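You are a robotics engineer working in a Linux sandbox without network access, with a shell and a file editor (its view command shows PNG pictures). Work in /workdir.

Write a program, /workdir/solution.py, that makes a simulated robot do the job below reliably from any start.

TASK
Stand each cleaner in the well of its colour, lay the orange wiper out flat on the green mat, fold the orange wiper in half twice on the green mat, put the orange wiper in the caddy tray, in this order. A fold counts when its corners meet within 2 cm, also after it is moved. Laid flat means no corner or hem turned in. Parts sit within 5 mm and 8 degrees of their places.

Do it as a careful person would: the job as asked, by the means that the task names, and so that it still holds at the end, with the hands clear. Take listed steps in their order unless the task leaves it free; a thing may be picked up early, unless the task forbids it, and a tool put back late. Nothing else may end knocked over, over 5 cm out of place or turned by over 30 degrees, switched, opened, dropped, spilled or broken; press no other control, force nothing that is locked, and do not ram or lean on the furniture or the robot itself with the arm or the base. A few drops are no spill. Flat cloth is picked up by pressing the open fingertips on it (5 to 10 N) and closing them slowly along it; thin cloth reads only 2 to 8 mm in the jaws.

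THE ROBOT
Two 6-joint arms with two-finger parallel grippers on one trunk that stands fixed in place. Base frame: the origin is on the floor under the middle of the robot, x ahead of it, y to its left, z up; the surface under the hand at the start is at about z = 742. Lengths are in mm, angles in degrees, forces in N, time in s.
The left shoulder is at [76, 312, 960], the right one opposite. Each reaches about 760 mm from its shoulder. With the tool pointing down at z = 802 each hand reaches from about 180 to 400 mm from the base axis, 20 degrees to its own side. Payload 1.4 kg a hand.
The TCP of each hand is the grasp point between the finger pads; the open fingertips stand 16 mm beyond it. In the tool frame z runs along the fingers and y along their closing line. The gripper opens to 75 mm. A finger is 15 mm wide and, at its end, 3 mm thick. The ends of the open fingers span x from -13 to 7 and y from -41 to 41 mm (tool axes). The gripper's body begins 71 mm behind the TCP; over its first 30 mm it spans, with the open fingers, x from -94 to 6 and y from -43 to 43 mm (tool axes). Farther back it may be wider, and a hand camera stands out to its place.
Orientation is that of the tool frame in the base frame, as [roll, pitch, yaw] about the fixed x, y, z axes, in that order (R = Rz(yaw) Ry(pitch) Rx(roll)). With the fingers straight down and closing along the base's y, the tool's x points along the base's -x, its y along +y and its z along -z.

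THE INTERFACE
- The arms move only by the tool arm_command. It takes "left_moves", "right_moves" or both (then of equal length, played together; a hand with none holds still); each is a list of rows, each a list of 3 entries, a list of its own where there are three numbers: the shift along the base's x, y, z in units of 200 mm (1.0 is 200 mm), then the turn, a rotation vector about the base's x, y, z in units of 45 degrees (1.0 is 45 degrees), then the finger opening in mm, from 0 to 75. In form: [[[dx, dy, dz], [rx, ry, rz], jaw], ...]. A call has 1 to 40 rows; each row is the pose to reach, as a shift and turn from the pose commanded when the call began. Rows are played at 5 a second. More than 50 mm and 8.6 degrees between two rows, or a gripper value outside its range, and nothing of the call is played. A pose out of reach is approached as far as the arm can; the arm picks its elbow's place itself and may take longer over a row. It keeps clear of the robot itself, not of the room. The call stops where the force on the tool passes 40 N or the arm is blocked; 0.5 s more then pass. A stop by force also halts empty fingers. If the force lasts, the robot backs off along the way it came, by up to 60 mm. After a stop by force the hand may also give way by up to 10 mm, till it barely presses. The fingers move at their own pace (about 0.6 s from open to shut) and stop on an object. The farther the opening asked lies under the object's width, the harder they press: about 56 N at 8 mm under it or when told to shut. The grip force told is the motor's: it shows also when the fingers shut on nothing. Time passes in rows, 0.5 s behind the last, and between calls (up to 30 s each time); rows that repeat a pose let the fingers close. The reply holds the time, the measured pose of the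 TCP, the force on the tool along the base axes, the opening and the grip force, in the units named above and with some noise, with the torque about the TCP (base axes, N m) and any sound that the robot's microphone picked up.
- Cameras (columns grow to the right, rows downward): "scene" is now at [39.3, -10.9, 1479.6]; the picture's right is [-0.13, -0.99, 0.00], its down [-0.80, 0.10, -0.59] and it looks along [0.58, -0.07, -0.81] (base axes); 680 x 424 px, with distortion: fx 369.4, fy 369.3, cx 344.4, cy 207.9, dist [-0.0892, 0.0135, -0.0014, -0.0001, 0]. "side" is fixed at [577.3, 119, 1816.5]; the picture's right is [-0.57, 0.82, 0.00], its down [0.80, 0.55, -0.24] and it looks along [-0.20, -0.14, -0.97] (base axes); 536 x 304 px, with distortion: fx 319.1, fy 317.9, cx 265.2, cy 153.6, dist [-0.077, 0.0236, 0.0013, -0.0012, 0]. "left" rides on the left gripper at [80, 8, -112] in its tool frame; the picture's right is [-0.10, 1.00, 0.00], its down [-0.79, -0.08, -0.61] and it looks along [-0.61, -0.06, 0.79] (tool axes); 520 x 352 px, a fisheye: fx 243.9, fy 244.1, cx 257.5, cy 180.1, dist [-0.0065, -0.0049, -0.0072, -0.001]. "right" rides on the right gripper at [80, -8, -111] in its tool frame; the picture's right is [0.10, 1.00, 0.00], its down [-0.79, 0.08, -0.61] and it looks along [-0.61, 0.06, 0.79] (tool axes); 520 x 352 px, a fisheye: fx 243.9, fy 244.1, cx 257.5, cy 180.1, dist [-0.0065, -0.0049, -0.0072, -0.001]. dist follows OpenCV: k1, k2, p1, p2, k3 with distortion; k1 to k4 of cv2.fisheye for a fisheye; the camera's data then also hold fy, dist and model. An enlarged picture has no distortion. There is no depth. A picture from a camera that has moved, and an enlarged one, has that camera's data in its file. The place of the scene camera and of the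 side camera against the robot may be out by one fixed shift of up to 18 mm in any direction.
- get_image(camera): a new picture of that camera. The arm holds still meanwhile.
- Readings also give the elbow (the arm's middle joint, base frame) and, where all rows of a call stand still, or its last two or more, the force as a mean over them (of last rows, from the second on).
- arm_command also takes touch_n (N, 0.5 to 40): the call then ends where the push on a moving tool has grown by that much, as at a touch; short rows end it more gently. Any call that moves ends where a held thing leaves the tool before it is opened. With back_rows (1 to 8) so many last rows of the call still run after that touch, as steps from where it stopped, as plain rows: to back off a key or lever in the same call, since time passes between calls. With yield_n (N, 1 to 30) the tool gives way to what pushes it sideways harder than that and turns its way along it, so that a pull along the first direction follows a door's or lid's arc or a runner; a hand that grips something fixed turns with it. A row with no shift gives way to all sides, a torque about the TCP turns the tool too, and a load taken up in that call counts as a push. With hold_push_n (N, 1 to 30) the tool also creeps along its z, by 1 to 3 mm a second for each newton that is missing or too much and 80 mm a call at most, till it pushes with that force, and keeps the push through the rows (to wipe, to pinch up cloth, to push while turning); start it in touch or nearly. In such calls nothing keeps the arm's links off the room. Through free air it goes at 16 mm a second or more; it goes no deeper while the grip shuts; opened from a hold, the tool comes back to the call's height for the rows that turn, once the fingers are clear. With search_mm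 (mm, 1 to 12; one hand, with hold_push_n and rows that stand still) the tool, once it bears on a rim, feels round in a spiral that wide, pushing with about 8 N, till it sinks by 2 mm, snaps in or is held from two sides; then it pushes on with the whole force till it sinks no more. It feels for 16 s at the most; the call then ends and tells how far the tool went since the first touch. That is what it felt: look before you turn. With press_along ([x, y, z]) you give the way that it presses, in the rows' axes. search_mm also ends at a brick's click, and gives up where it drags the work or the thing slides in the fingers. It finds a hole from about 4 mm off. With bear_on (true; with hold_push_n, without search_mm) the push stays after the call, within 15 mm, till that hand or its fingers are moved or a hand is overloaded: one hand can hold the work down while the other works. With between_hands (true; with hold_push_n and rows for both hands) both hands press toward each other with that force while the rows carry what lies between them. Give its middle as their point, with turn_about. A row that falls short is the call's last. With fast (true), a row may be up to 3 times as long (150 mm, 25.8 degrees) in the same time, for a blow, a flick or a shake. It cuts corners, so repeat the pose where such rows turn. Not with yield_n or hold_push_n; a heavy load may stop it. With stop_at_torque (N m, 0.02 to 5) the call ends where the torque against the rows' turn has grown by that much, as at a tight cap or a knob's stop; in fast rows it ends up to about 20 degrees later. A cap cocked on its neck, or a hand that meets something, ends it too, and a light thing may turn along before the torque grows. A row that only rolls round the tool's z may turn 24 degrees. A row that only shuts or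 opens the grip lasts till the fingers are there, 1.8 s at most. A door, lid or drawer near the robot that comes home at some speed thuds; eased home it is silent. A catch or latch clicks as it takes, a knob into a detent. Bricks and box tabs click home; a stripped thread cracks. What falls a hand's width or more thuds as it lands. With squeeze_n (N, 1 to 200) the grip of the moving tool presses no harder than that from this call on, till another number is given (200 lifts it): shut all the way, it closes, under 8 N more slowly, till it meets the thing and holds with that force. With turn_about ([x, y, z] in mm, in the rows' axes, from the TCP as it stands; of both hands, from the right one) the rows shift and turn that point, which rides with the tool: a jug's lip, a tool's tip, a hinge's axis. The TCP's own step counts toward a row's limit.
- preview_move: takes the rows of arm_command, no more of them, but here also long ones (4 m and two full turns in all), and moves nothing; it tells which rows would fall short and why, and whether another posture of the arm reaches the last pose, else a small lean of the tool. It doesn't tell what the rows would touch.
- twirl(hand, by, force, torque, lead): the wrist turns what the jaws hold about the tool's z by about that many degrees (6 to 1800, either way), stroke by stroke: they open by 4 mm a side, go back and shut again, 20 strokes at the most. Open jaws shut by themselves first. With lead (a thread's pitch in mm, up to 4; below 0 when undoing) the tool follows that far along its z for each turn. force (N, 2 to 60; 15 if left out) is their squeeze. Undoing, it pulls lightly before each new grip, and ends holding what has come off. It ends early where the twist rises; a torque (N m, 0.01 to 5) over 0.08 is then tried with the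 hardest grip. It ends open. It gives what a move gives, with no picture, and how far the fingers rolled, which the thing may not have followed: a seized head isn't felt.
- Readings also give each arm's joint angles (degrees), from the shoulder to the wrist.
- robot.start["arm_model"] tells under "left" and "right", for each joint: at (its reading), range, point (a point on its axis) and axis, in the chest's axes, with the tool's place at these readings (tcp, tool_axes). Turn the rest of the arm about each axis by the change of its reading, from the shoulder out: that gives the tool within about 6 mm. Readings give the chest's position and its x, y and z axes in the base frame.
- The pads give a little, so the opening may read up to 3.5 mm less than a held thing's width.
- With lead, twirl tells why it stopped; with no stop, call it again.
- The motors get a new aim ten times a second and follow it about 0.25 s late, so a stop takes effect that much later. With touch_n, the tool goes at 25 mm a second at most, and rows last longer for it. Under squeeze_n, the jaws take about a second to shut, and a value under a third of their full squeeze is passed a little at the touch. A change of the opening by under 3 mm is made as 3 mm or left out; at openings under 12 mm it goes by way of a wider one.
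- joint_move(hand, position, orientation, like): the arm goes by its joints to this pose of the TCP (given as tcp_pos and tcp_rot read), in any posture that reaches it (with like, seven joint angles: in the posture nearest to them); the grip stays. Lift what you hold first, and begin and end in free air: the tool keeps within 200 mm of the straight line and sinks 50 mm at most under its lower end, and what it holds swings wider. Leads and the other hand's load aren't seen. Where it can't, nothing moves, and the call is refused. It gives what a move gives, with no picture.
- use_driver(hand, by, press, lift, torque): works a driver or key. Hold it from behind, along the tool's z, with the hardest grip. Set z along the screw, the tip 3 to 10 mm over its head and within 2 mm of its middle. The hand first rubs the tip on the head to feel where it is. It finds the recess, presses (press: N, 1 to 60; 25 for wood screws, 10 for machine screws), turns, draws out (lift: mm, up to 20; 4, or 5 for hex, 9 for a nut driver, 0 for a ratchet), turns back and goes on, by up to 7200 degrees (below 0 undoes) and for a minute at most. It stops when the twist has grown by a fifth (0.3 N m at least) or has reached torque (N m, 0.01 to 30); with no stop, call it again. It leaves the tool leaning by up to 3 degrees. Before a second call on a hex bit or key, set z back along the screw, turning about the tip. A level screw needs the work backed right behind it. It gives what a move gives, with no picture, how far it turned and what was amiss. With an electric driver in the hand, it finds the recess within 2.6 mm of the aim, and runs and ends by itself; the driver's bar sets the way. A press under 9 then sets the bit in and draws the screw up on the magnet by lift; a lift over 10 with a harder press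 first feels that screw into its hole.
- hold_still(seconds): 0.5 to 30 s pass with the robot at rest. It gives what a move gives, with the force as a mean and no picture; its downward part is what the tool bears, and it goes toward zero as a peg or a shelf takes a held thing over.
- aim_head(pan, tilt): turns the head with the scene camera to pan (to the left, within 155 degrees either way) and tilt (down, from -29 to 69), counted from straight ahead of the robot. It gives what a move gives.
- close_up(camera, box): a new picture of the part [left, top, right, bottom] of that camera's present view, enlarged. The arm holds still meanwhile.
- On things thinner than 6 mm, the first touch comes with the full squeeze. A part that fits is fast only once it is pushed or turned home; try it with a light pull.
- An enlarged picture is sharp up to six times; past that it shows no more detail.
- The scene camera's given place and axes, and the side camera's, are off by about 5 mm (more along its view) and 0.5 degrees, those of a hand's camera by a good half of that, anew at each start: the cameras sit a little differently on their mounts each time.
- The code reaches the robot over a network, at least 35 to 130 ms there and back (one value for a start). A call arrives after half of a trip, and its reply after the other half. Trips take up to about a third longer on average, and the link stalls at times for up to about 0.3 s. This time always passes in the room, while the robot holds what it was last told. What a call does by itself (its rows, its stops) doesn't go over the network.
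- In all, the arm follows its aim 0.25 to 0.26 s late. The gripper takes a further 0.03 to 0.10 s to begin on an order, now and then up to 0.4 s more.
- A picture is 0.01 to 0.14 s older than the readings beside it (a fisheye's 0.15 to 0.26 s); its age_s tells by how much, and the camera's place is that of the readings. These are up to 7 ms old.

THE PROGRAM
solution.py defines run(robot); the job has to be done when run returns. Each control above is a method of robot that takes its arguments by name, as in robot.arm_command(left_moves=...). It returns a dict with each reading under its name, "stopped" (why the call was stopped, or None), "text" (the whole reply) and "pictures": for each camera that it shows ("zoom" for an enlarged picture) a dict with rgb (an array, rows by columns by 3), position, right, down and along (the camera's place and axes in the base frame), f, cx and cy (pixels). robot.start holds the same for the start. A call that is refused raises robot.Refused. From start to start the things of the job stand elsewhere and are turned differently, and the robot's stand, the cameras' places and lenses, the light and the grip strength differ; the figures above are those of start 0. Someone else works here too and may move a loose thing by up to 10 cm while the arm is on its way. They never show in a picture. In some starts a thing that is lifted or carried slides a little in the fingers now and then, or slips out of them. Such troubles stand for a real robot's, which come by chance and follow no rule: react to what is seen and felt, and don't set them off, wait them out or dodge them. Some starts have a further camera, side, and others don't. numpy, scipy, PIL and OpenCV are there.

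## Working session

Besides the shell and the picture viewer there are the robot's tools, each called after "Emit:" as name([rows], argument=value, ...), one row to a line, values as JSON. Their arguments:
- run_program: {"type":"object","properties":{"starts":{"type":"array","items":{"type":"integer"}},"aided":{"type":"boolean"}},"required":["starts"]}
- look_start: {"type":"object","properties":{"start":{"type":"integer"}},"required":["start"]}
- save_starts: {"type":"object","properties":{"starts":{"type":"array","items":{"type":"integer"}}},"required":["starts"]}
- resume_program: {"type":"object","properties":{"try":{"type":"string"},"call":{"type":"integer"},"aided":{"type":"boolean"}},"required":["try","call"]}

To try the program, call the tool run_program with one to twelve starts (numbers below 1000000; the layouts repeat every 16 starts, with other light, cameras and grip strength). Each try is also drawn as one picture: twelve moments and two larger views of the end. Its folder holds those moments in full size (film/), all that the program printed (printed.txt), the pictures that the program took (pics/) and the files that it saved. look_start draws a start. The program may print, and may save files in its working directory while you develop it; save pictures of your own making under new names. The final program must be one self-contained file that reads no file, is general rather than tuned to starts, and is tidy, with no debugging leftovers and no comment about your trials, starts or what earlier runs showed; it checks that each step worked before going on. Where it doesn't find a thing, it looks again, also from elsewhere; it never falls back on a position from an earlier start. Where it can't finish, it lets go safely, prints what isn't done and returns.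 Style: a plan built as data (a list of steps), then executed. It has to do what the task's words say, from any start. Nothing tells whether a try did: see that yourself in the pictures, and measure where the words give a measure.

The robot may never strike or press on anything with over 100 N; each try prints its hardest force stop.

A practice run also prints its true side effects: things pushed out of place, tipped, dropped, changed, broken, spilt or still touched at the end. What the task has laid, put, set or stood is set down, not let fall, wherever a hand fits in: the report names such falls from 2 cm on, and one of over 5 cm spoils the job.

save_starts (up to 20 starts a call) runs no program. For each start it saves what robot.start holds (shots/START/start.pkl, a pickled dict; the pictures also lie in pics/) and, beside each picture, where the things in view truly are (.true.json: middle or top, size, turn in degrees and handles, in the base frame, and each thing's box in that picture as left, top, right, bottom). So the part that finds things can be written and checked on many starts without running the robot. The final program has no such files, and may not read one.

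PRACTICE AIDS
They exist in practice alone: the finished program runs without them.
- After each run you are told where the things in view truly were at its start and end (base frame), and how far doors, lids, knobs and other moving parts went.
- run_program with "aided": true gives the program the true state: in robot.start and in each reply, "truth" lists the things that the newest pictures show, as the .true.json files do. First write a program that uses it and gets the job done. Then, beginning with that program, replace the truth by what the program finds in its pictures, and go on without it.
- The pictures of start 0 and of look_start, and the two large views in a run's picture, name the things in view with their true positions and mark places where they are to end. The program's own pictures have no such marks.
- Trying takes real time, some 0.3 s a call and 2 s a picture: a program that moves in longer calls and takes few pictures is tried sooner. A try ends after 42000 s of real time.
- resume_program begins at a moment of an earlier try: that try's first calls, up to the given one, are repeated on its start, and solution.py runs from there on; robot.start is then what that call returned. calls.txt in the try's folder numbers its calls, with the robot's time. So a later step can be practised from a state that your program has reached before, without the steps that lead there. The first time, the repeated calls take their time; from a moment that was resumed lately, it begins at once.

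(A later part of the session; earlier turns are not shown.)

View /workdir/v/m.png

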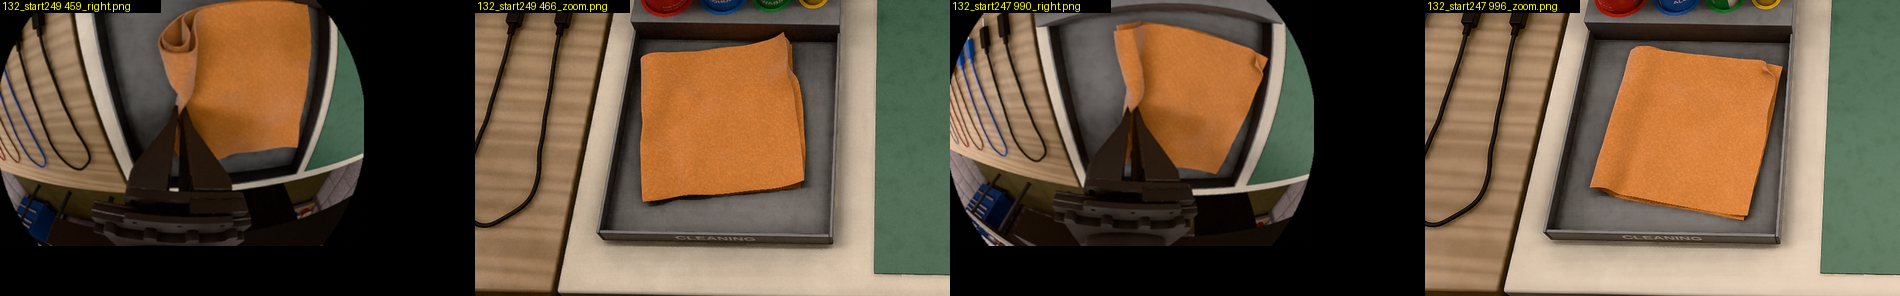

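```bash
cd /workdir && cat src/80_fold.py
```

```text
class Folder(Spreader):
    """Folding the flat wiper and putting it in the tray."""

    def __init__(self, bench):
        super().__init__(bench)
        self.aims = {"left": 0.0, "right": 0.0}
        self.lean, self.open_corner = 0.0, None

    def overhang(self, hand, ahead):
        """How much farther the wiper's edge runs ahead of the fingers that hold it than back from them."""
        picture = self.rig.look(hand)
        cloth = ndimage.binary_opening(wiper_in(picture), iterations=3)
        points = picture.places(np.argwhere(cloth)[:, ::-1], MAT_Z + 3) - self.rig.tip(hand)[:2]
        spans = np.sort(points[(abs(points @ leftward(ahead)) < 45) & (length(points) < 172)] @ ahead)
        if len(spans) < 200:
            raise Trouble(f"the {hand} hand's camera does not show the wiper")
        LOG('overhang', hand, spans[[4, -5]], spans[[4, -5]].sum()); SHOT(picture, 'over', extra=dict(place=self.rig.tip(hand), inward=-SIDE[hand] * leftward(ahead)))  #dev
        # The far hem is curled up and so looks farther, the more so on the left, where it was not bent back.
        return spans[4] + spans[-5] - (7 if hand == "left" else 3)

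    def take_middles(self, edges):
        """Pinch the side edges in their middles; a hand that misses aims better the next time."""
        ahead = leftward(unit(edges["right"] - edges["left"]))
        self.laid = False
        for depth in (9, 13, 17):
            if self.pinch(self.stances({
                    hand: Hold(edge + self.aims[hand] * ahead - depth * SIDE[hand] * leftward(ahead),
                               heading(ahead) - 90 * SIDE[hand], 3, 49, period=360, roll=-0.2 * (hand == "right"))
                    for hand, edge in edges.items() if not self.holds([hand])})):
                break
        if not self.holds():
            raise Trouble("the fingers have missed the wiper")
        overhangs = {hand: self.overhang(hand, ahead) for hand in HANDS}
        self.aims = {hand: np.clip(self.aims[hand] + 0.18 * np.clip(overhangs[hand], -25, 25), -8, 8) for hand in HANDS}
        LOG('AIMS', self.aims)  #dev
        if abs(overhangs["left"]) > 17.5 or abs(overhangs["right"]) > 13.5:
            raise Trouble("the fingers have missed the middle of the wiper")

    def fold_once(self):
        """Lift the wiper along its middle, so that its halves hang side by side, and draw it down onto the mat.

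        The right hand keeps its end of the crease for the next fold."""
        rig, corners, y = self.rig, self.outline().quad(0), self.bench.mat[1]
        # It is mostly the far hem that is curled and so looks short.
        self.take_middles({hand: near + (0.15 * length(far - near) + 0.35 * WIPER_SIZE) * unit(far - near)
                           for hand, (near, far) in (("left", corners[:1:-1]), ("right", corners[:2]))})
        gap, run = length(rig.tip("left") - rig.tip("right")), np.clip(self.bench.tray[0][0] - 245, 52, 70)
        leans = {hand: lean_of(rig.pose(hand)) for hand in HANDS}

        def leg(ahead, height, tilt=0):
            return {hand: Pose(vec(333 + ahead, np.clip(-200, y - 25, y + 12) + SIDE[hand] * gap / 2, MAT_Z + height),
                               turn([0, tilt, 0]) @ tool(-90 * SIDE[hand], leans[hand])) for hand in HANDS}

        self.lead([{hand: Pose(at_height(rig.tip(hand), MAT_Z + 160), rig.pose(hand).rot) for hand in HANDS},
                   leg(-125, 160), leg(-125, 138)], 22, self.HEM)
        rig.wait(0.6)
        JAWS(self, 'hang')  #dev
        if not self.holds():
            raise Trouble("the wiper has slipped out of the fingers")
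        self.lead([leg(-92, 115), leg(-43, 79, 8), leg(21, 27, 25), leg(run, 17, 25)], 22, self.HEM)
        JAWS(self, 'laid')  #dev
        self.last_held, self.lean = [rig.tip(hand)[:2] for hand in HANDS], leans["right"]
        self.leave_crease("left")

    def leave_crease(self, hand):
        tip, rot = self.rig.tip(hand), self.rig.pose(hand).rot
        self.rig.stand({hand: [15, 30]})
        self.lead([{hand: Pose(tip + shift, rot)} for shift in ([22, 0, 9], [30, 0, 53])], 20)
        self.bench.park(hand)

    def fold_again(self):
        """Lead the right end of the crease, low and on a half circle, to its left end: the fold rolls along behind it."""
        rig, corner, (goal, start) = self.rig, self.outline().quad(0)[3], self.last_held
        centre, radius, left = (goal + start) / 2, length(goal - start) / 2, unit(goal - start)

        def leg(swing, reach, height, tilt=-25):
            azimuth = heading(left) - swing
            return {"right": Pose(at_height(centre - reach * radius * toward(azimuth), MAT_Z + height),
                                  turn(vec(tilt * toward(azimuth), 0)) @ tool(azimuth, self.lean))}

        self.lead([leg(4, 1, 40, 5), leg(15, 0.97, 48, -15)] + [leg(swing, 0.95, 40) for swing in range(30, 151, 15)]
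                  + [leg(160, 0.98, 32), leg(169, 1, 22)], 16, (0, 1, 0))
        if not self.holds(["right"]):
            raise Trouble("the wiper has slipped out of the fingers")
        TAG('swung')  #dev
        # The upper corners still stand out over the hem. They move to the left as much as the crease moves ahead.
        offsets = (self.outline().points - corner) @ np.array([leftward(left), left]).T
        offsets = offsets[offsets[:, 0] > offsets[:, 0].max() - 12]
        short, long = np.clip(offsets[np.argmax(offsets.sum(axis=1))], (0, -65), (55, -5)) + [5, -6]
        LOG('short', short, 'long', long); HAND('right')  #dev
        end = shifted(rig.pose("right"), -vec((long + 1.06 * short) * left + short * leftward(left), 0))
        rig.settle({"right": self.bench.aloft("right", tip_of(end), end.rot)})
        VIEW(self, 'laid'); HAND('right')  #dev
        self.leave_crease("right")
        self.open_corner = corner

    def hold_down(self, place):
        self.hover(self.stances({"left": Hold(place, 0, 60, 10)}), 32)
        self.press(["left"], 5, 14)
        HAND('left', f'pressed {place}')  #dev

    def press_corners(self):
        """Press the four corners down on each other, so that a curled one stays closer to the rest."""
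        TAG('unpressed')  #dev
        shape = self.outline()
        for shift in ((5, -7), (-3, 1)):
            self.hold_down(shape[shape.ends(0)[3]] + shift)
            self.raise_hands(["left"], 40)
        self.bench.park("left")

    def lip(self, hand):
        """The end of the hand's lower finger."""
        pose = self.rig.pose(hand)
        return pose.pos + pose.rot @ vec(0, SIDE[hand] * self.rig.width(hand) / 2, 16)

    @staticmethod
    def scoop(hand, place, height, way, roll=55, opening=30):
        """The pose that puts the lip over a place, with the hand rolled so that its fingers point one way."""
        rot = turn(vec(-roll * leftward(way), 0)) @ tool(heading(way) + 90 * SIDE[hand], 0)
        return Pose(at_height(place, MAT_Z + height) - rot @ vec(0, SIDE[hand] * opening / 2, 16), rot)

    def is_half(self):
        shape = self.outline()
        corners = shape.quad(0)
        sides, cuts = length(np.roll(corners, -1, axis=0) - corners), length(shape.nearest(corners) - corners)
        LOG('half?', sides, cuts)  #dev
        return (self.holds(["right"]) and 0.45 < shape.share < 0.53
                and all(abs(sides - [150, 294, 147, 298]) < [11, 16, 10, 9]) and all(cuts[[0, 3]] < [12, 18]))

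    def is_quarter(self):
        shape = self.outline()
        corners = shape.quad(0)
        sides, cuts = length(np.roll(corners, -1, axis=0) - corners), length(shape.nearest(corners) - corners)
        LOG('quarter?', sides, cuts, self.open_corner is not None and corners[3] - self.open_corner)  #dev
        return (self.open_corner is not None and length(corners[3] - self.open_corner) < 18
                and 0.22 < shape.share < 0.27 and abs(sides - 148).max() < 14 and cuts[3] < 11)

    def in_tray(self, picture, height):
        """The wiper's outline, were it so high over the tray's floor: how far ahead and to the left of its middle."""
        tray, yaw = self.bench.tray
        points = picture.places(outline(largest(wiper_in(picture))), FLOOR_Z + height)
        SHOT(picture, 'tray' if height > 9 else 'trail', extra=dict(mat=self.bench.mat, border=points, tray=self.bench.tray)); DIST('== tray 0.0' if height > 9 else 'trail', self.bench)  #dev
        if len(points) < 40:
            raise Trouble("the wiper is not to be seen at the tray")
        return (points - tray) @ toward(yaw + vec(0, 90)).T

    def is_stowed(self):
        tray, yaw = self.bench.tray
        picture = self.rig.look_at("scene", at_height(tray + 190 * toward(yaw + vec(45, 135, 225, 315)), FLOOR_Z))
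        return abs(self.in_tray(picture, 20)).max() < 104

    def gather(self, edge, inward):
        """Slip the right hand's lip under the round crease, and shut the fingers on it."""
        rig, hand = self.rig, "right"
        self.bench.travel({hand: self.scoop(hand, edge - 16 * inward, 28, inward)}, {hand: 36})
        rig.settle({hand: self.scoop(hand, edge - 10 * inward, 12, inward, opening=36)})
        self.press([hand], 3)
        floor = self.lip(hand)[2] - 2.4
        self.slide({hand: edge + 11 * inward + (rig.tip(hand) - self.lip(hand))[:2]}, 3)
        jaws = [30, 24, 18, 13, 0, 0]
        track = [self.scoop(hand, edge + depth * inward, floor - MAT_Z + height, inward, opening=jaw)
                 for depth, height, jaw in zip((12, 13, 13, 13, 13, 13), (3, 4, 5, 6, 7, 7), jaws)]
        rig.play({hand: list(map(rig.arms[hand].told, track))}, {hand: jaws})

    def stow(self):
        """Take the folded wiper by its last crease, swing it round and draw it over the rim into the tray."""
        rig, shape = self.rig, self.outline()
        corners = shape.quad(0)
        way = leftward(unit(corners[0] - corners[1]))
        edge = shape.nearest(corners[:2].mean(axis=0)) + 2 * way
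        self.hold_down(shape[shape.ends(0)[3]] + [16, -24])  # or the fingers would draw the top layer in
        self.gather(edge, -way)
        self.raise_hands(["left"], 40)
        self.bench.park("left")
        rig.move({"right": self.scoop("right", edge - 8 * way, 14, -way, 15, 0)}, 10)
        PEEK(self, 'taken', 'right')  #dev
        if not self.holds(["right"]):
            raise Trouble("the fingers have missed the crease")
        (tray, yaw), rot = self.bench.tray, rig.pose("right").rot
        across, grip = toward(yaw + 90), rig.tip("right")[:2]
        pivot = grip + max(grip[1] - self.bench.mat[1] - 58, -100) * way + 12 * leftward(way)
        about = 169 + wrap(yaw - 90 - heading(way))

        def draw(place, height, swivel=about):
            self.lead([{"right": Pose(at_height(place, MAT_Z + height), turn(min(swivel, about) * UP) @ rot)}], 16)

        for swivel in range(0, 193, 24):
            draw(pivot + 113 * toward(heading(way) + swivel - 6), 16, swivel)
        for left, near, height in ((-135, 8, 40), (-35, 7, 48), (18, 5, 28), (43, 3, 14)):
            draw(tray + left * across + near * leftward(across), height)
            if height == 48: VIEW(self, 'tow', pivot + [0, 70 + 3 * height]); JAWS(self, 'tow'); HAND('right')  #dev
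        more = min(-80 - self.in_tray(rig.look("right"), 6)[:, 1].min(), 22)
        LOG('> more', more); HAND('right', '> end')  #dev
        if more > 3:
            draw(tray + (43 + more) * across + 3 * leftward(across), 14)
        rig.stand({"right": [14, 26]})
        self.raise_hands(["right"], 50)
        self.bench.park("right")
```

```bash
cd /workdir && wc src/*.py && cat src/90_plan.py && cat clean.sh build.sh && ls dev
```

```text
   306   1554  12378 src/10_geometry.py
   194   1050   9616 src/20_rig.py
    76    398   3265 src/30_vision.py
   199   1275  11032 src/40_bench.py
   552   3658  33147 src/50_cleaners.py
   230   1538  13108 src/60_cloth.py
   250   1807  14208 src/70_spread.py
   200   1391  11526 src/80_fold.py
    50    254   2242 src/90_plan.py
  2057  12925 110522 total


# ----------------------------------------------------------------- the plan

# A step is done when its check holds. Its actions are tried so many times at most, and recover follows any trouble.
Step = namedtuple("Step", "name actions check tries recover")


def plan(rig):
    bench = Bench(rig)
    caddy, wiper = Caddy(bench), Folder(bench)
    return [
        Step("find the green mat", [bench.find_mat], lambda: bench.mat is not None, 3, bench.stand_back),
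        Step("find the caddy", [caddy.survey], lambda: caddy.row is not None, 3, bench.stand_back),
        Step("true up the arms", [bench.true_arms], lambda: not bench.untrue, 4, bench.stand_back),
        Step("stand each cleaner in the well of its colour", [caddy.fill], caddy.is_full, 12, bench.stand_back),
        Step("lay the wiper out flat on the mat", [wiper.spread], wiper.is_flat, 24, wiper.let_go),
        Step("fold the wiper in half", [wiper.fold_once], wiper.is_half, 20, wiper.let_go),
        Step("fold the wiper in half again", [wiper.fold_again, wiper.press_corners], wiper.is_quarter, 12, wiper.let_go),
        Step("put the wiper in the tray", [caddy.is_full, wiper.stow], wiper.is_stowed, 8, wiper.let_go),
    ]


def attempt(action):
    """Run an action; tell whether it went without trouble and did not answer no."""
    try:
        return action() in (None, True)
    except Trouble as trouble:
        print(f"Trouble: {trouble}.")
        LOG('TROUBLE', trouble); [HAND(h, 'trouble') for h in HANDS]; SHOT(_DEV['rig'].look('scene'), 'trouble'); TAG('trouble')  #dev
        return False


def execute(steps):
    """Work through the steps, always going on behind the last one whose check holds; tell which are left undone."""
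    tries, now = [0] * len(steps), 0
    while now < len(steps) and tries[now] < steps[now].tries:
        tries[now] += 1
        BEGIN(steps[now])  #dev
        if all(map(attempt, [*steps[now].actions, steps[now].check])):
            now += 1
        else:
            attempt(steps[now].recover)
            now = next((k + 1 for k in range(now, -1, -1) if attempt(steps[k].check)), 0)
    return steps[now:]


def run(robot):
    for step in execute(plan(Rig(robot))):
        print(f"Not done: {step.name}.")
#!/bin/bash
cd /workdir; cat src/*.py > dev/sol.py; cat src/*.py | grep -v '#dev$' > solution.py
python3 - <<'P'
import ast,builtins,re,collections
s=open('solution.py').read(); t=ast.parse(s)
stored={n.id for n in ast.walk(t) if isinstance(n,ast.Name) and not isinstance(n.ctx,ast.Load)}|{n.name for n in ast.walk(t) if isinstance(n,(ast.FunctionDef,ast.ClassDef))}|{a.arg for a in ast.walk(t) if isinstance(a,ast.arg)}|{(a.asname or a.name) for a in ast.walk(t) if isinstance(a,ast.alias)}|{n.name for n in ast.walk(t) if isinstance(n,ast.ExceptHandler) and n.name}
loaded={n.id for n in ast.walk(t) if isinstance(n,ast.Name) and isinstance(n.ctx,ast.Load)}
attrs={n.attr for n in ast.walk(t) if isinstance(n,ast.Attribute) and isinstance(n.ctx,ast.Load)}
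print('undefined',loaded-stored-set(dir(builtins)))
print('unused',stored-loaded-attrs-{'_','__init__','__getitem__','run'})
print('unread attrs',{n.attr for n in ast.walk(t) if isinstance(n,ast.Attribute) and isinstance(n.ctx,ast.Store)}-attrs)
for f in ast.walk(t):
    if isinstance(f,ast.FunctionDef):
        st={n.id for n in ast.walk(f) if isinstance(n,ast.Name) and isinstance(n.ctx,ast.Store)}|{a.arg for a in f.args.args}
        ld={n.id for n in ast.walk(f) if isinstance(n,ast.Name) and isinstance(n.ctx,ast.Load)}
        if st-ld-{'_','self'}: print('unused in',f.name,st-ld-{'_','self'})
print(len(s.split('\n')),'lines; longest',max(map(len,s.split('\n'))))
print([l.strip()[:90] for l in s.split('\n') if re.search(r'#dev|open\(|pickle|truth|print\(|\btrial|\bstart \d|earlier run|TODO',l)])
P
#!/bin/bash
# ./build.sh [extra files appended]  -> solution.py ; also dev/sol.py (sources only, importable)
cd /workdir; cat src/*.py > dev/sol.py; cat src/*.py "$@" > solution.py; python3 -c "import ast;ast.parse(open('solution.py').read())"
L.py
__pycache__
acts.py
arch.py
armfit.py
calfit.py
calfit2.py
calfit3.py
calfit4.py
capcheck.py
cc.py
cfg.py
common.py
crop.py
cu.py
cur.py
curl.py
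devtools.py
dims.py
drift.py
dry
e1.py
e2.py
e3.py
e4.py
ed.py
expA.py
expB.py
expC.py
expD.py
expE.py
expF.py
expG.py
expG2.py
expH.py
expI.py
expJ.py
expK.py
expL.py
expM.py
expN.py
expO.py
expP.py
expQ.py
expR.py
expS.py
expT.py
expU.py
expV.py
expW.py
expX.py
expY.py
expZ.py
expZ2.py
f1.py
f2.py
fake.py
fall.py
fc.py
fl.py
flatcheck.py
flatness.py
fold1.py
fold2.py
footcheck.py
footscan.py
g.sh
g3.py
gm.py
hq.py
lag.py
last.sh
lastn.sh
lays.py
lays2.py
lib0.py
low.py
matsize.py
mid.py
nb.py
ov.py
ov4.py
over.py
over2.py
over3.py
pairs.py
picks.py
pinches.py
pl.py
pl2.py
plancheck.py
poseerr.py
prof.py
pushes.py
pv.py
qerr.py
queue.txt
r_.py
regrip.py
seq.py
setup.py
sol.py
st.py
st2.py
strip.py
surveycheck.py
sw.py
t1.py
t2.py
t3.py
t4.py
top.py
tow.py
tr.py
trials.py
zz.py
```

```bash
cd /workdir && cat dev/tr.py && cd dev && python tr.py 131 2>&1 | tail -30; cat /workdir/runs/132_start249/calls.txt | tail -22; ls /workdir/runs/132_start249/pics | tail -8; cat /workdir/dev/expG2.py
```

```text
import re,sys,glob,pickle,cv2,numpy as np
from sol import *
for r in sys.argv[1:]:
  for d in sorted(glob.glob(f'../runs/{r}_start*')):
    fs=sorted(glob.glob(d+'/my/*_tray.pkl'))
    if not fs: continue
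    p=pickle.load(open(fs[-1],'rb')); e=p.get('extra',p); b=e['border']; t,yaw=e['tray']
    q=(b-t)@toward(yaw+vec(0,90)).T
    a=wrap(cv2.minAreaRect(np.float32(q))[2],90)
    L=open(d+'/dev.log').read().split('\n')
    az=lambda k:[float(re.search(r'az (\S+)',m).group(1)) for i,l in enumerate(L) if k in l for m in L[i:i+4] if 'right tip' in m][-1:]
    print(d.split('/')[2].replace('_start','/'), t.round().astype(int), f'rot {a:4.0f} az {az("taken C")[0]:3.0f} {az("tow C")[0]:4.0f} near {q[:,0].min():4.0f} far {q[:,0].max():3.0f} right {q[:,1].min():4.0f} left {q[:,1].max():3.0f}')
131/232 [299 230] rot    3 az 178  178 near  -72 far  82 right  -70 left  82
131/233 [344 128] rot    2 az 168  168 near  -82 far  71 right  -90 left  60
131/234 [296 136] rot   -8 az 170  170 near  -95 far  67 right  -83 left  81
131/235 [298 287] rot   -3 az 169  169 near  -82 far  72 right  -59 left  95
131/236 [294 283] rot    5 az  -1  170 near  -72 far  85 right  -67 left  88
131/237 [298 131] rot    2 az 170  170 near  -77 far  75 right  -78 left  71
131/238 [337 234] rot  -11 az 169  169 near  -91 far  81 right  -79 left  91
131/239 [339 180] rot   -4 az 169  169 near  -79 far  74 right  -70 left  84
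131/240 [337 178] rot   -0 az 168  168 near  -84 far  72 right  -70 left  77
131/242 [332  82] rot   -1 az 168  168 near  -75 far  78 right  -65 left  84
131/243 [292 124] rot  -12 az 169  169 near  -97 far  70 right  -80 left  92
396 701.4 s arm_command
397 703.4 s arm_command
398 705.2 s arm_command
399 706.8 s arm_command
400 708.3 s arm_command
401 710.0 s arm_command
402 711.6 s arm_command
403 713.2 s arm_command
404 714.8 s arm_command
405 716.5 s arm_command
406 718.2 s arm_command
407 719.6 s arm_command
408 721.8 s arm_command
409 723.4 s arm_command
410 724.8 s arm_command
411 724.8 s get_image
412 725.8 s arm_command
413 736.4 s arm_command
414 737.9 s arm_command
415 741.6 s arm_command
416 744.4 s arm_command
417 744.5 s close_up
430_zoom.json
430_zoom.png
431_zoom.json
431_zoom.png
459_right.json
459_right.png
466_zoom.json
466_zoom.png

def REL(w, tag):
    c = TC(w.bench); o = _DEV.setdefault('ord', np.argsort(c[:, 2], kind='stable'))
    LOG('>', tag, round(max(length(a - b) for a in c for b in c)), (c[o] - c[o[0]])[1:].round().astype(int).tolist(), c[o[0]].round(), TRUTH('orange wiper')['top_z'])

def run2(robot):
    rig, bench, _ = restore(robot, f'/workdir/runs/116_start{START}'); w = Folder(bench)
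    w.outline(); REL(w, 'begin'); w.stow(); LOG('>', w.is_stowed()); REL(w, 'tray')
```

```bash
cd /workdir && cat src/20_rig.py && cat src/40_bench.py
```

```text
# ------------------------------------------------------- cameras and motion

class Picture:
    """A picture together with the place and lens of its camera."""

    def __init__(self, data):
        self.rgb = data["rgb"]
        self.pos = np.array(data["position"], float)
        axes = np.array([data["right"], data["down"], data["along"]], float).T
        self.rot = Rotation.from_matrix(axes).as_matrix()
        self.lens = np.array([[data["f"], 0, data["cx"]], [0, data.get("fy", data["f"]), data["cy"]], [0, 0, 1.0]])
        self.dist = np.array(data["dist"], float) if "dist" in data else np.zeros(5)
        self.fisheye = data.get("model") == "fisheye"
        self.size = vec(self.rgb.shape[1], self.rgb.shape[0])

    def pixels(self, points):
        x, y, z = np.moveaxis((np.asarray(points, float) - self.pos) @ self.rot, -1, 0)
        if self.fisheye:
            off = np.maximum(np.hypot(x, y), 1e-9)
            angle = np.minimum(np.arctan2(off, z), 1.3)
            scale = angle * np.polyval(vec(self.dist[::-1], 1), angle ** 2) / off
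            x, y = x * scale, y * scale
        else:
            k1, k2, p1, p2, k3 = self.dist
            x, y = x / np.maximum(z, 1e-3), y / np.maximum(z, 1e-3)
            r2 = x * x + y * y
            scale = np.polyval([k3, k2, k1, 1], np.minimum(r2, 2.5))
            x, y = (x * scale + 2 * p1 * x * y + p2 * (r2 + 2 * x * x),
                    y * scale + 2 * p2 * x * y + p1 * (r2 + 2 * y * y))
        return np.stack([x, y], axis=-1) * self.lens.diagonal()[:2] + self.lens[:2, 2]

    def rays(self, pixels):
        pixels = np.asarray(pixels, float)
        flat = pixels.reshape(-1, 1, 2)
        if not len(flat):
            return np.zeros((0, 3))
        if self.fisheye:
            plane = cv2.fisheye.undistortPoints(flat, self.lens, self.dist)
        else:
            plane = cv2.undistortPointsIter(flat, self.lens, self.dist, None, None, (3, 20, 1e-6))
        return unit(at_height(plane.reshape(pixels.shape), 1.0)) @ self.rot.T

    def places(self, pixels, z):
        """Where the rays through these pixels come down to height z."""
        return strike(self.pos, self.rays(pixels), z)

    def inside(self, pixels, margin=0):
        return np.all((pixels >= margin) & (pixels <= self.size - 1 - margin), axis=-1)


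def strike(origin, rays, z):
    return origin[:2] + rays[..., :2] * ((z - origin[2]) / np.minimum(rays[..., 2], -1e-3))[..., None]


def sample(image, pixels):
    """Interpolated values of an image at any array of pixel places."""
    if image.ndim == 3:
        return np.stack([sample(image[..., k], pixels) for k in range(image.shape[2])], axis=-1)
    return ndimage.map_coordinates(image, [pixels[..., 1], pixels[..., 0]], np.float32, order=1, mode="nearest")


class Rig:
    """The robot, with the corrections found for its arms and its scene camera."""

    def __init__(self, robot):
        self.robot = robot
        self.state = dict(robot.start)
        self.arms = {hand: Arm(hand) for hand in HANDS}
        self.jaw = {hand: min(75.0, self.width(hand)) for hand in HANDS}
        self.scene_error = Pose(np.zeros(3), np.eye(3))
        self.lenses = dict(robot.start["pictures"])
        self.mounts = {hand: self.mount(hand, Picture(self.lenses[hand])) for hand in HANDS}

    def call(self, control, **arguments):
        try:
            reply = getattr(self.robot, control)(**arguments)
        except self.robot.Refused as refusal:
            raise Trouble(f"{control} was refused: {refusal}") from None
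        self.state.update(reply)
        return reply

    def reading(self, hand):
        return Pose(vec(self.state[hand + "_tcp_pos"]),
                    Rotation.from_euler("xyz", self.state[hand + "_tcp_rot"], degrees=True).as_matrix())

    def pose(self, hand):
        return self.arms[hand].true(self.reading(hand))

    def tip(self, hand):
        return tip_of(self.pose(hand))

    def width(self, hand):
        return self.state[hand + "_width"]

    def mount(self, hand, picture):
        read = self.reading(hand)
        return Pose((picture.pos - read.pos) @ read.rot, read.rot.T @ picture.rot)

    def placed(self, camera, data):
        picture = Picture(data)
        if camera == "scene":
            picture.pos, picture.rot = picture.pos + self.scene_error.pos, self.scene_error.rot @ picture.rot
        else:
            picture.pos, picture.rot = self.arms[camera].camera(self.reading(camera), self.mount(camera, picture))
        return picture

    def look(self, camera):
        self.lenses[camera] = self.call("get_image", camera=camera)["pictures"][camera]
        return self.placed(camera, self.lenses[camera])

    def view(self, camera):
        """The geometry of a camera's whole view as it is now, without a new picture."""
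        picture = self.placed(camera, self.lenses[camera])
        if camera != "scene":
            picture.pos, picture.rot = self.arms[camera].camera(self.reading(camera), self.mounts[camera])
        return picture

    def look_at(self, camera, points):
        """An enlarged picture that takes in these points."""
        view = self.view(camera)
        pixels = np.clip(view.pixels(points).reshape(-1, 2), 0, view.size)
        middle = (pixels.min(axis=0) + pixels.max(axis=0)) / 2
        half = np.minimum(np.maximum(np.ptp(pixels, axis=0) / 2 + 2, view.size / 12), view.size / 2)
        middle = np.clip(middle, half, view.size - half)
        box = [int(edge) for edge in vec(middle - half, middle + half)]
        return self.placed(camera, self.call("close_up", camera=camera, box=box)["pictures"]["zoom"])

    def wait(self, seconds):
        self.call("hold_still", seconds=seconds)

    def play(self, tracks, jaws=None, **options):
        """Play one reading a row for each hand in tracks; tell why the motion stopped, if it did."""
        count = len(next(iter(tracks.values())))
        openings = {hand: np.broadcast_to((jaws or {}).get(hand, self.jaw[hand]), count) for hand in tracks}
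        origins, done = {hand: self.reading(hand) for hand in tracks}, 0
        while done < count:
            rows = {hand: np.array([[(pose.pos - origins[hand].pos) / 200, turn_between(origins[hand].rot, pose.rot) / 45]
                                    for pose in track[done:done + 40]]) for hand, track in tracks.items()}
            # A call holds 40 rows at most, and its turn is kept well under half a circle.
            take = min(np.argmax(np.append(length(part[:, 1]) > 2.2, True)) for part in rows.values())
            stopped = self.call("arm_command", **options, **{
                hand + "_moves": [row.tolist() + [float(jaw)] for row, jaw in zip(part[:take], openings[hand][done:])]
                for hand, part in rows.items()})["stopped"]
            done += take
            origins = {hand: track[done - 1] for hand, track in tracks.items()}
            self.jaw.update({hand: float(openings[hand][done - 1]) for hand in tracks})
            if stopped:
                return stopped
            for hand, goal in origins.items():
                if "hold_push_n" not in options and length(self.reading(hand).pos - goal.pos) > 38:
                    return f"the {hand} hand fell short"
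        return None

    def try_move(self, routes, step=44.0, jaws=None, **options):
        """Lead the hands through their waypoints together, at up to step mm a row; tell why they stopped early."""
        routes = {hand: [self.reading(hand)] + [self.arms[hand].told(pose) for pose in
                                                (route if isinstance(route, list) else [route])]
                  for hand, route in routes.items()}
        legs = np.max([[max(length(b.pos - a.pos) / step, length(turn_between(a.rot, b.rot)) / 7.4, 1e-3)
                        for a, b in zip(route, route[1:])] for route in routes.values()], axis=0)
        ends = np.cumsum(vec(0, legs))
        pace = np.ones(int(np.ceil(ends[-1])) + (1 if ends[-1] > 2 else 0))
        pace[[0, -1]] = 0.5 if ends[-1] > 2 else 1.0
        marks = np.interp(np.cumsum(pace) / pace.sum() * ends[-1], ends, np.arange(len(ends)))
        leg = np.minimum(marks.astype(int), len(legs) - 1)
        tracks = {hand: [between(route[k], route[k + 1], mark - k) for k, mark in zip(leg, marks)]
                  for hand, route in routes.items()}
        return self.play(tracks, jaws, **options)

    def move(self, routes, step=44.0, jaws=None, **options):
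        stopped = self.try_move(routes, step, jaws, **options)
        if stopped:
            raise Trouble(f"a move ended early: {stopped}")

    def nudge(self, hand, pose):
        """Make a short move and let the hand come to rest."""
        start, goal = self.reading(hand), self.arms[hand].told(pose)
        count = 1 + int(max(length(goal.pos - start.pos) / 8, length(turn_between(start.rot, goal.rot)) / 4))
        stopped = self.play({hand: [between(start, goal, (k + 1) / count) for k in range(count)] + [goal]})
        if stopped:
            raise Trouble(f"a move ended early: {stopped}")

    def settle(self, poses, within=1.5):
        """Correct the hands till they rest at these poses."""
        for _ in range(4):
            if max(length(tip_of(pose) - self.tip(hand)) for hand, pose in poses.items()) < within:
                return
            self.move(poses, step=15)

    def stand(self, jaws, **options):
        """Play rows that stand still; jaws holds each hand's openings, one a row."""
        return self.play({hand: [self.reading(hand)] * len(row) for hand, row in jaws.items()}, jaws, **options)


# ---------------------------------------------------------------- the bench

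class Bench:
    """What is known about the things on the table, and safe ways among them."""

    TILTS = [at_height(tilt * toward(way), 0) for tilt in (0, 5, 10, 15, 21, 28, 35, 42, 50, 58, 66, 75, 85)
             for way in np.arange(0, 360, 20 if tilt else 360)]
    SWIVELS = np.outer((-70, -50, -35, -20, -10, 0, 10, 20, 35, 50, 70), UP)
    BENDS = (turn(TILTS)[:, None] @ turn(SWIVELS)).reshape(-1, 3, 3)
    BEND_TURNS = turn_between(np.eye(3), BENDS)
    BEND_COST = np.hypot(length(TILTS)[:, None], 1.3 * length(SWIVELS)).ravel()

    # Other people's things, from the middle of the mat: how far ahead and to the left, half the size, and the top.
    NEIGHBOURS = {"test box": (315, 890, (150, 400), 850), "contactor": (315, 960, (170, 400), 925),
                  "test chart": (350, 890, (110, 400), 1400), "shirts": (14, -800, (135, 405), 825)}

    def __init__(self, rig):
        self.rig = rig
        self.mat, self.mat_yaw, self.tray = None, 0.0, None
        self.things, self.untrue = dict(ROBOT_BODY), list(HANDS)

    def on_mat(self, ahead, left):
        axis = toward(self.mat_yaw)
        return self.mat + np.multiply.outer(ahead, axis) + np.multiply.outer(left, leftward(axis))

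    def obstacles(self, but=()):
        return [thing for name, thing in self.things.items() if name not in but]

    def cheapest(self, hand, poses, cost, body, walls=(), gap=12.0, after=None):
        """Of an array of poses, the one of least cost and risk that leaves a gap from body to everything, or None.

        The gap has to be there also on the way from the pose before."""
        order, best = np.argsort(cost)[:np.isfinite(cost).sum()], (np.inf, None)
        for part in np.split(order, np.arange(8, len(order), 48)):
            if not len(part) or cost[part[0]] >= best[0]:
                break
            some = Pose(poses.pos[part], poses.rot[part])
            way = [some] if after is None else [between(after, some, share) for share in (0.3, 0.55, 0.8, 1)]
            arm = self.rig.arms[hand]
            clear = np.min([arm.clearance(pose, body, self.obstacles()) for pose in way], axis=0)
            least = np.min([clear, clearance(some, body[body[:, 2] < -35], [TABLE])]
                           + [arm.clearance(some, body, [wall]) for wall in walls], axis=0)
            total = np.where(least > gap, cost[part] + 1.5 * np.maximum(26 - clear, 0), np.inf)
            if total.min() < best[0]:
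                best = total.min(), Pose(*(field[np.argmin(total)] for field in some))
        return best[1]

    def aloft(self, hand, tip, rot, room=9.0, walls=(), opening=20, after=None, stiffness=(0, 0, 0)):
        """A pose with the fingertips at a point, turned from rot, and from the pose before, as little as can be.

        stiffness adds to the cost of turning about each of the tool's axes."""
        poses = tip_pose(tip, self.BENDS @ rot)
        cost = (self.BEND_COST + 15 * np.maximum(room - self.rig.arms[hand].room(poses), 0)
                + abs(self.BEND_TURNS @ rot) @ stiffness)
        if after is not None:
            cost = cost + 0.7 * length(turn_between(after.rot, poses.rot))
        cost[cost > cost.min() + 120] = np.inf
        choice = functools.partial(self.cheapest, hand, poses, cost, gripper_points(opening))
        pose = choice(walls, 12, after) or choice(walls, 4, after) or choice((), 4, after) or choice((), 8)
        if pose is None:
            raise Trouble(f"the {hand} hand has no room at {np.round(tip)}")
        return pose

    def risk(self, arm, poses, body, but):
        """How little room each of an array of poses leaves to the things on the table."""
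        return np.maximum(28 - arm.clearance(poses, body, self.obstacles(but)), 0) ** 2

    def way_up(self, hand, pose, height, body, but):
        """The pose at a height to which a straight way from this pose is the safest, and its risk."""
        arm, rise = self.rig.arms[hand], height - tip_of(pose)[2]
        if rise <= 0:
            return pose, 0.0
        shifts = at_height([back * toward(arm.bearing(pose.pos) + 180 + swerve) for swerve in (0, -45, 45)
                            for back in (0, 30, 60, 100, 140, 190, 240, -40, -80)], rise)
        ways = Pose(pose.pos + shifts[:, None] * np.linspace(0.125, 1, 8)[:, None], pose.rot)
        reached = arm.room(ways).min(axis=1) > min(arm.room(pose), 5) - 1
        if not reached.any():
            return self.aloft(hand, at_height(tip_of(pose), height), pose.rot, 4), 300.0
        risk = (self.risk(arm, Pose(ways.pos[reached], pose.rot), body, but).sum(axis=1)
                + 0.3 * length(shifts[reached, :2]))
        return shifted(pose, shifts[reached][np.argmin(risk)]), risk.min()

    def route(self, hand, goal, load=(), but=()):
        """Waypoints that lead up, across and down to the goal, clear of everything."""
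        arm, now = self.rig.arms[hand], self.rig.pose(hand)
        body = np.vstack([gripper_points(60), *load])
        best = np.inf, None
        for height in range(820, 1011, 20):
            (first, up), (last, down) = (self.way_up(hand, pose, height, body, but) for pose in (now, goal))
            for draw in (0, 35, 70, 115, 170):
                across = arm.swing_to(first, last, draw)
                way = stacked(across[:-1])
                lacks = np.maximum([30 - clearance(way, body, [TABLE]), 5 * (3 - arm.room(way))], 0) ** 2
                risk = 2 * (self.risk(arm, way, body, but).sum() + lacks.sum()) + up + down + height - 820 + draw / 2
                if risk < best[0]:
                    best = risk, [first] + across + [goal]
                if best[0] <= height - 800 + draw / 2:
                    break
            if best[0] <= height - 800:
                break
        return best[1]

    def travel(self, goals, jaws=None):
        """Bring the hands to their goals, one after the other."""
        rig = self.rig
        for hand, goal in goals.items():
            other, things = rig.pose(OTHER[hand]), self.things
            self.things = {**things, **dict(enumerate(rig.arms[OTHER[hand]].limbs(other))),
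                           "other hand": Cloud(placed(other, gripper_points(rig.jaw[OTHER[hand]])))}
            route, self.things = self.route(hand, goal), things
            rig.move({hand: route}, jaws=jaws)

    def park(self, *hands):
        """Raise the hands and draw them aside, out of the scene camera's way; one that is hemmed in goes last."""
        goals = {hand: Pose(vec(300, 490 * SIDE[hand], 960), tool(0, 0)) for hand in hands}
        goals = {hand: goal for hand, goal in goals.items() if length(goal.pos - self.rig.pose(hand).pos) > 15}
        try:
            self.travel(goals)
        except Trouble:
            self.travel(dict(reversed(goals.items())))

    def stand_back(self):
        self.park(*HANDS)

    def find_mat(self):
        """Turn the head to the mat, find its place and level the scene camera on it."""
        rig = self.rig
        self.stand_back()
        picture = Picture(rig.lenses["scene"])
        for pan in (None, 0, -35, 35):
            if pan is not None:
                rig.call("aim_head", pan=pan, tilt=58)
                picture = rig.look("scene")
            border = mat_border(picture)
            if len(border) > 100:
                break
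        else:
            raise Trouble("the green mat is not to be seen")
        rough = np.median(picture.places(border, MAT_Z), axis=0)
        rig.call("aim_head", pan=float(heading(rough + [100, 100])), tilt=58)
        picture = rig.look("scene")
        rays = picture.rays(mat_border(picture))
        centre, _, yaw = cv2.minAreaRect(np.float32(strike(picture.pos, rays, MAT_Z)))

        def misses(x):
            return mat_misfit(picture.pos + UP * x[3], rays @ turn(vec(x[4:], 0)).T, x[:2], x[2])

        x = robust_fit(misses, vec(centre, wrap(yaw, 90), 0, 0, 0), (20, 1.5), lambda x: vec(x[3] / 30, x[4:] * 3))
        if np.median(abs(misses(x))) > 1.5:
            raise Trouble("the green mat does not have the outline it should")
        self.mat, self.mat_yaw = x[:2], x[2]
        rig.scene_error = Pose(UP * x[3], turn(vec(x[4:], 0)))
        for name, (ahead, left, half, top) in self.NEIGHBOURS.items():
            self.things[name] = Block(self.on_mat(ahead, left), self.mat_yaw, half, TABLE_Z, top)

    def true_arm(self, hand):
        """Find how far a hand lies from its readings, by its camera's views of the mat and of its own fingers."""
        rig, arm, views, brightness = self.rig, self.rig.arms[hand], [], 0
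        for swerve, lean, height in ((55, 25, 930), (35, -5, 990), (5, 32, 935), (-10, 0, 930),
                                     (-35, 25, 990), (-60, 0, 950)):
            azimuth = arm.bearing(self.mat) + swerve * SIDE[hand]
            back = min((height - 640) * np.tan(np.radians(lean + 24)) - 90, 160)
            spot = self.mat - back * toward(azimuth)
            spot[0] = np.clip(spot[0], 270 + lean, 450)
            self.travel({hand: self.aloft(hand, at_height(spot, height), tool(azimuth, lean))}, {hand: 75})
            picture = Picture(rig.call("get_image", camera=hand)["pictures"][hand])
            brightness = np.maximum(brightness, picture.rgb.max(axis=-1))
            border = mat_border(picture)[::3]
            if len(border) > 40:
                views.append((rig.reading(hand), rig.mount(hand, picture), picture.rays(border) @ picture.rot))
        if len(views) < 3:
            raise Trouble(f"the {hand} hand's camera does not show the mat")
        picture.pos, picture.rot = mount = rig.mount(hand, picture)
        ends = np.array([vec(5, side * (rig.width(hand) / 2 + 2.5), 16) for side in (-1, 1)])
        seen = np.array([finger_end(brightness, near) for near in picture.pixels(ends)])
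        KEEP('calib_' + hand, dict(views=views, brightness=brightness, picture=picture.__dict__, ends=ends, seen=seen, mat=self.mat, yaw=self.mat_yaw))  #dev

        def misses(x):
            arm.errors = Arm.USUAL_ERRORS + x * Arm.ERROR_SPREAD
            cameras = [(arm.camera(read, mount), rays) for read, mount, rays in views]
            return vec(*[mat_misfit(eye.pos, rays @ eye.rot.T, self.mat, self.mat_yaw) for eye, rays in cameras])

        def prior(x):
            errors = x * Arm.ERROR_SPREAD
            picture.pos, picture.rot = mount.pos + errors[14:], turn(errors[11:14]) @ mount.rot
            return vec(x, (picture.pixels(ends) - seen).ravel() / 0.7)

        x = robust_fit(misses, np.zeros(len(Arm.ERROR_SPREAD)), (60, 15, 4), prior, weight=1 / 12)
        LOG(hand, len(views), 'errors', x, np.median(abs(misses(x))))  #dev
        if np.median(abs(misses(x))) > 4:
            raise Trouble(f"the {hand} hand's pictures do not agree with its readings")
        self.park(hand)

    def true_arms(self):
        for hand in list(self.untrue):
            self.true_arm(hand)
            self.untrue.remove(hand)
```

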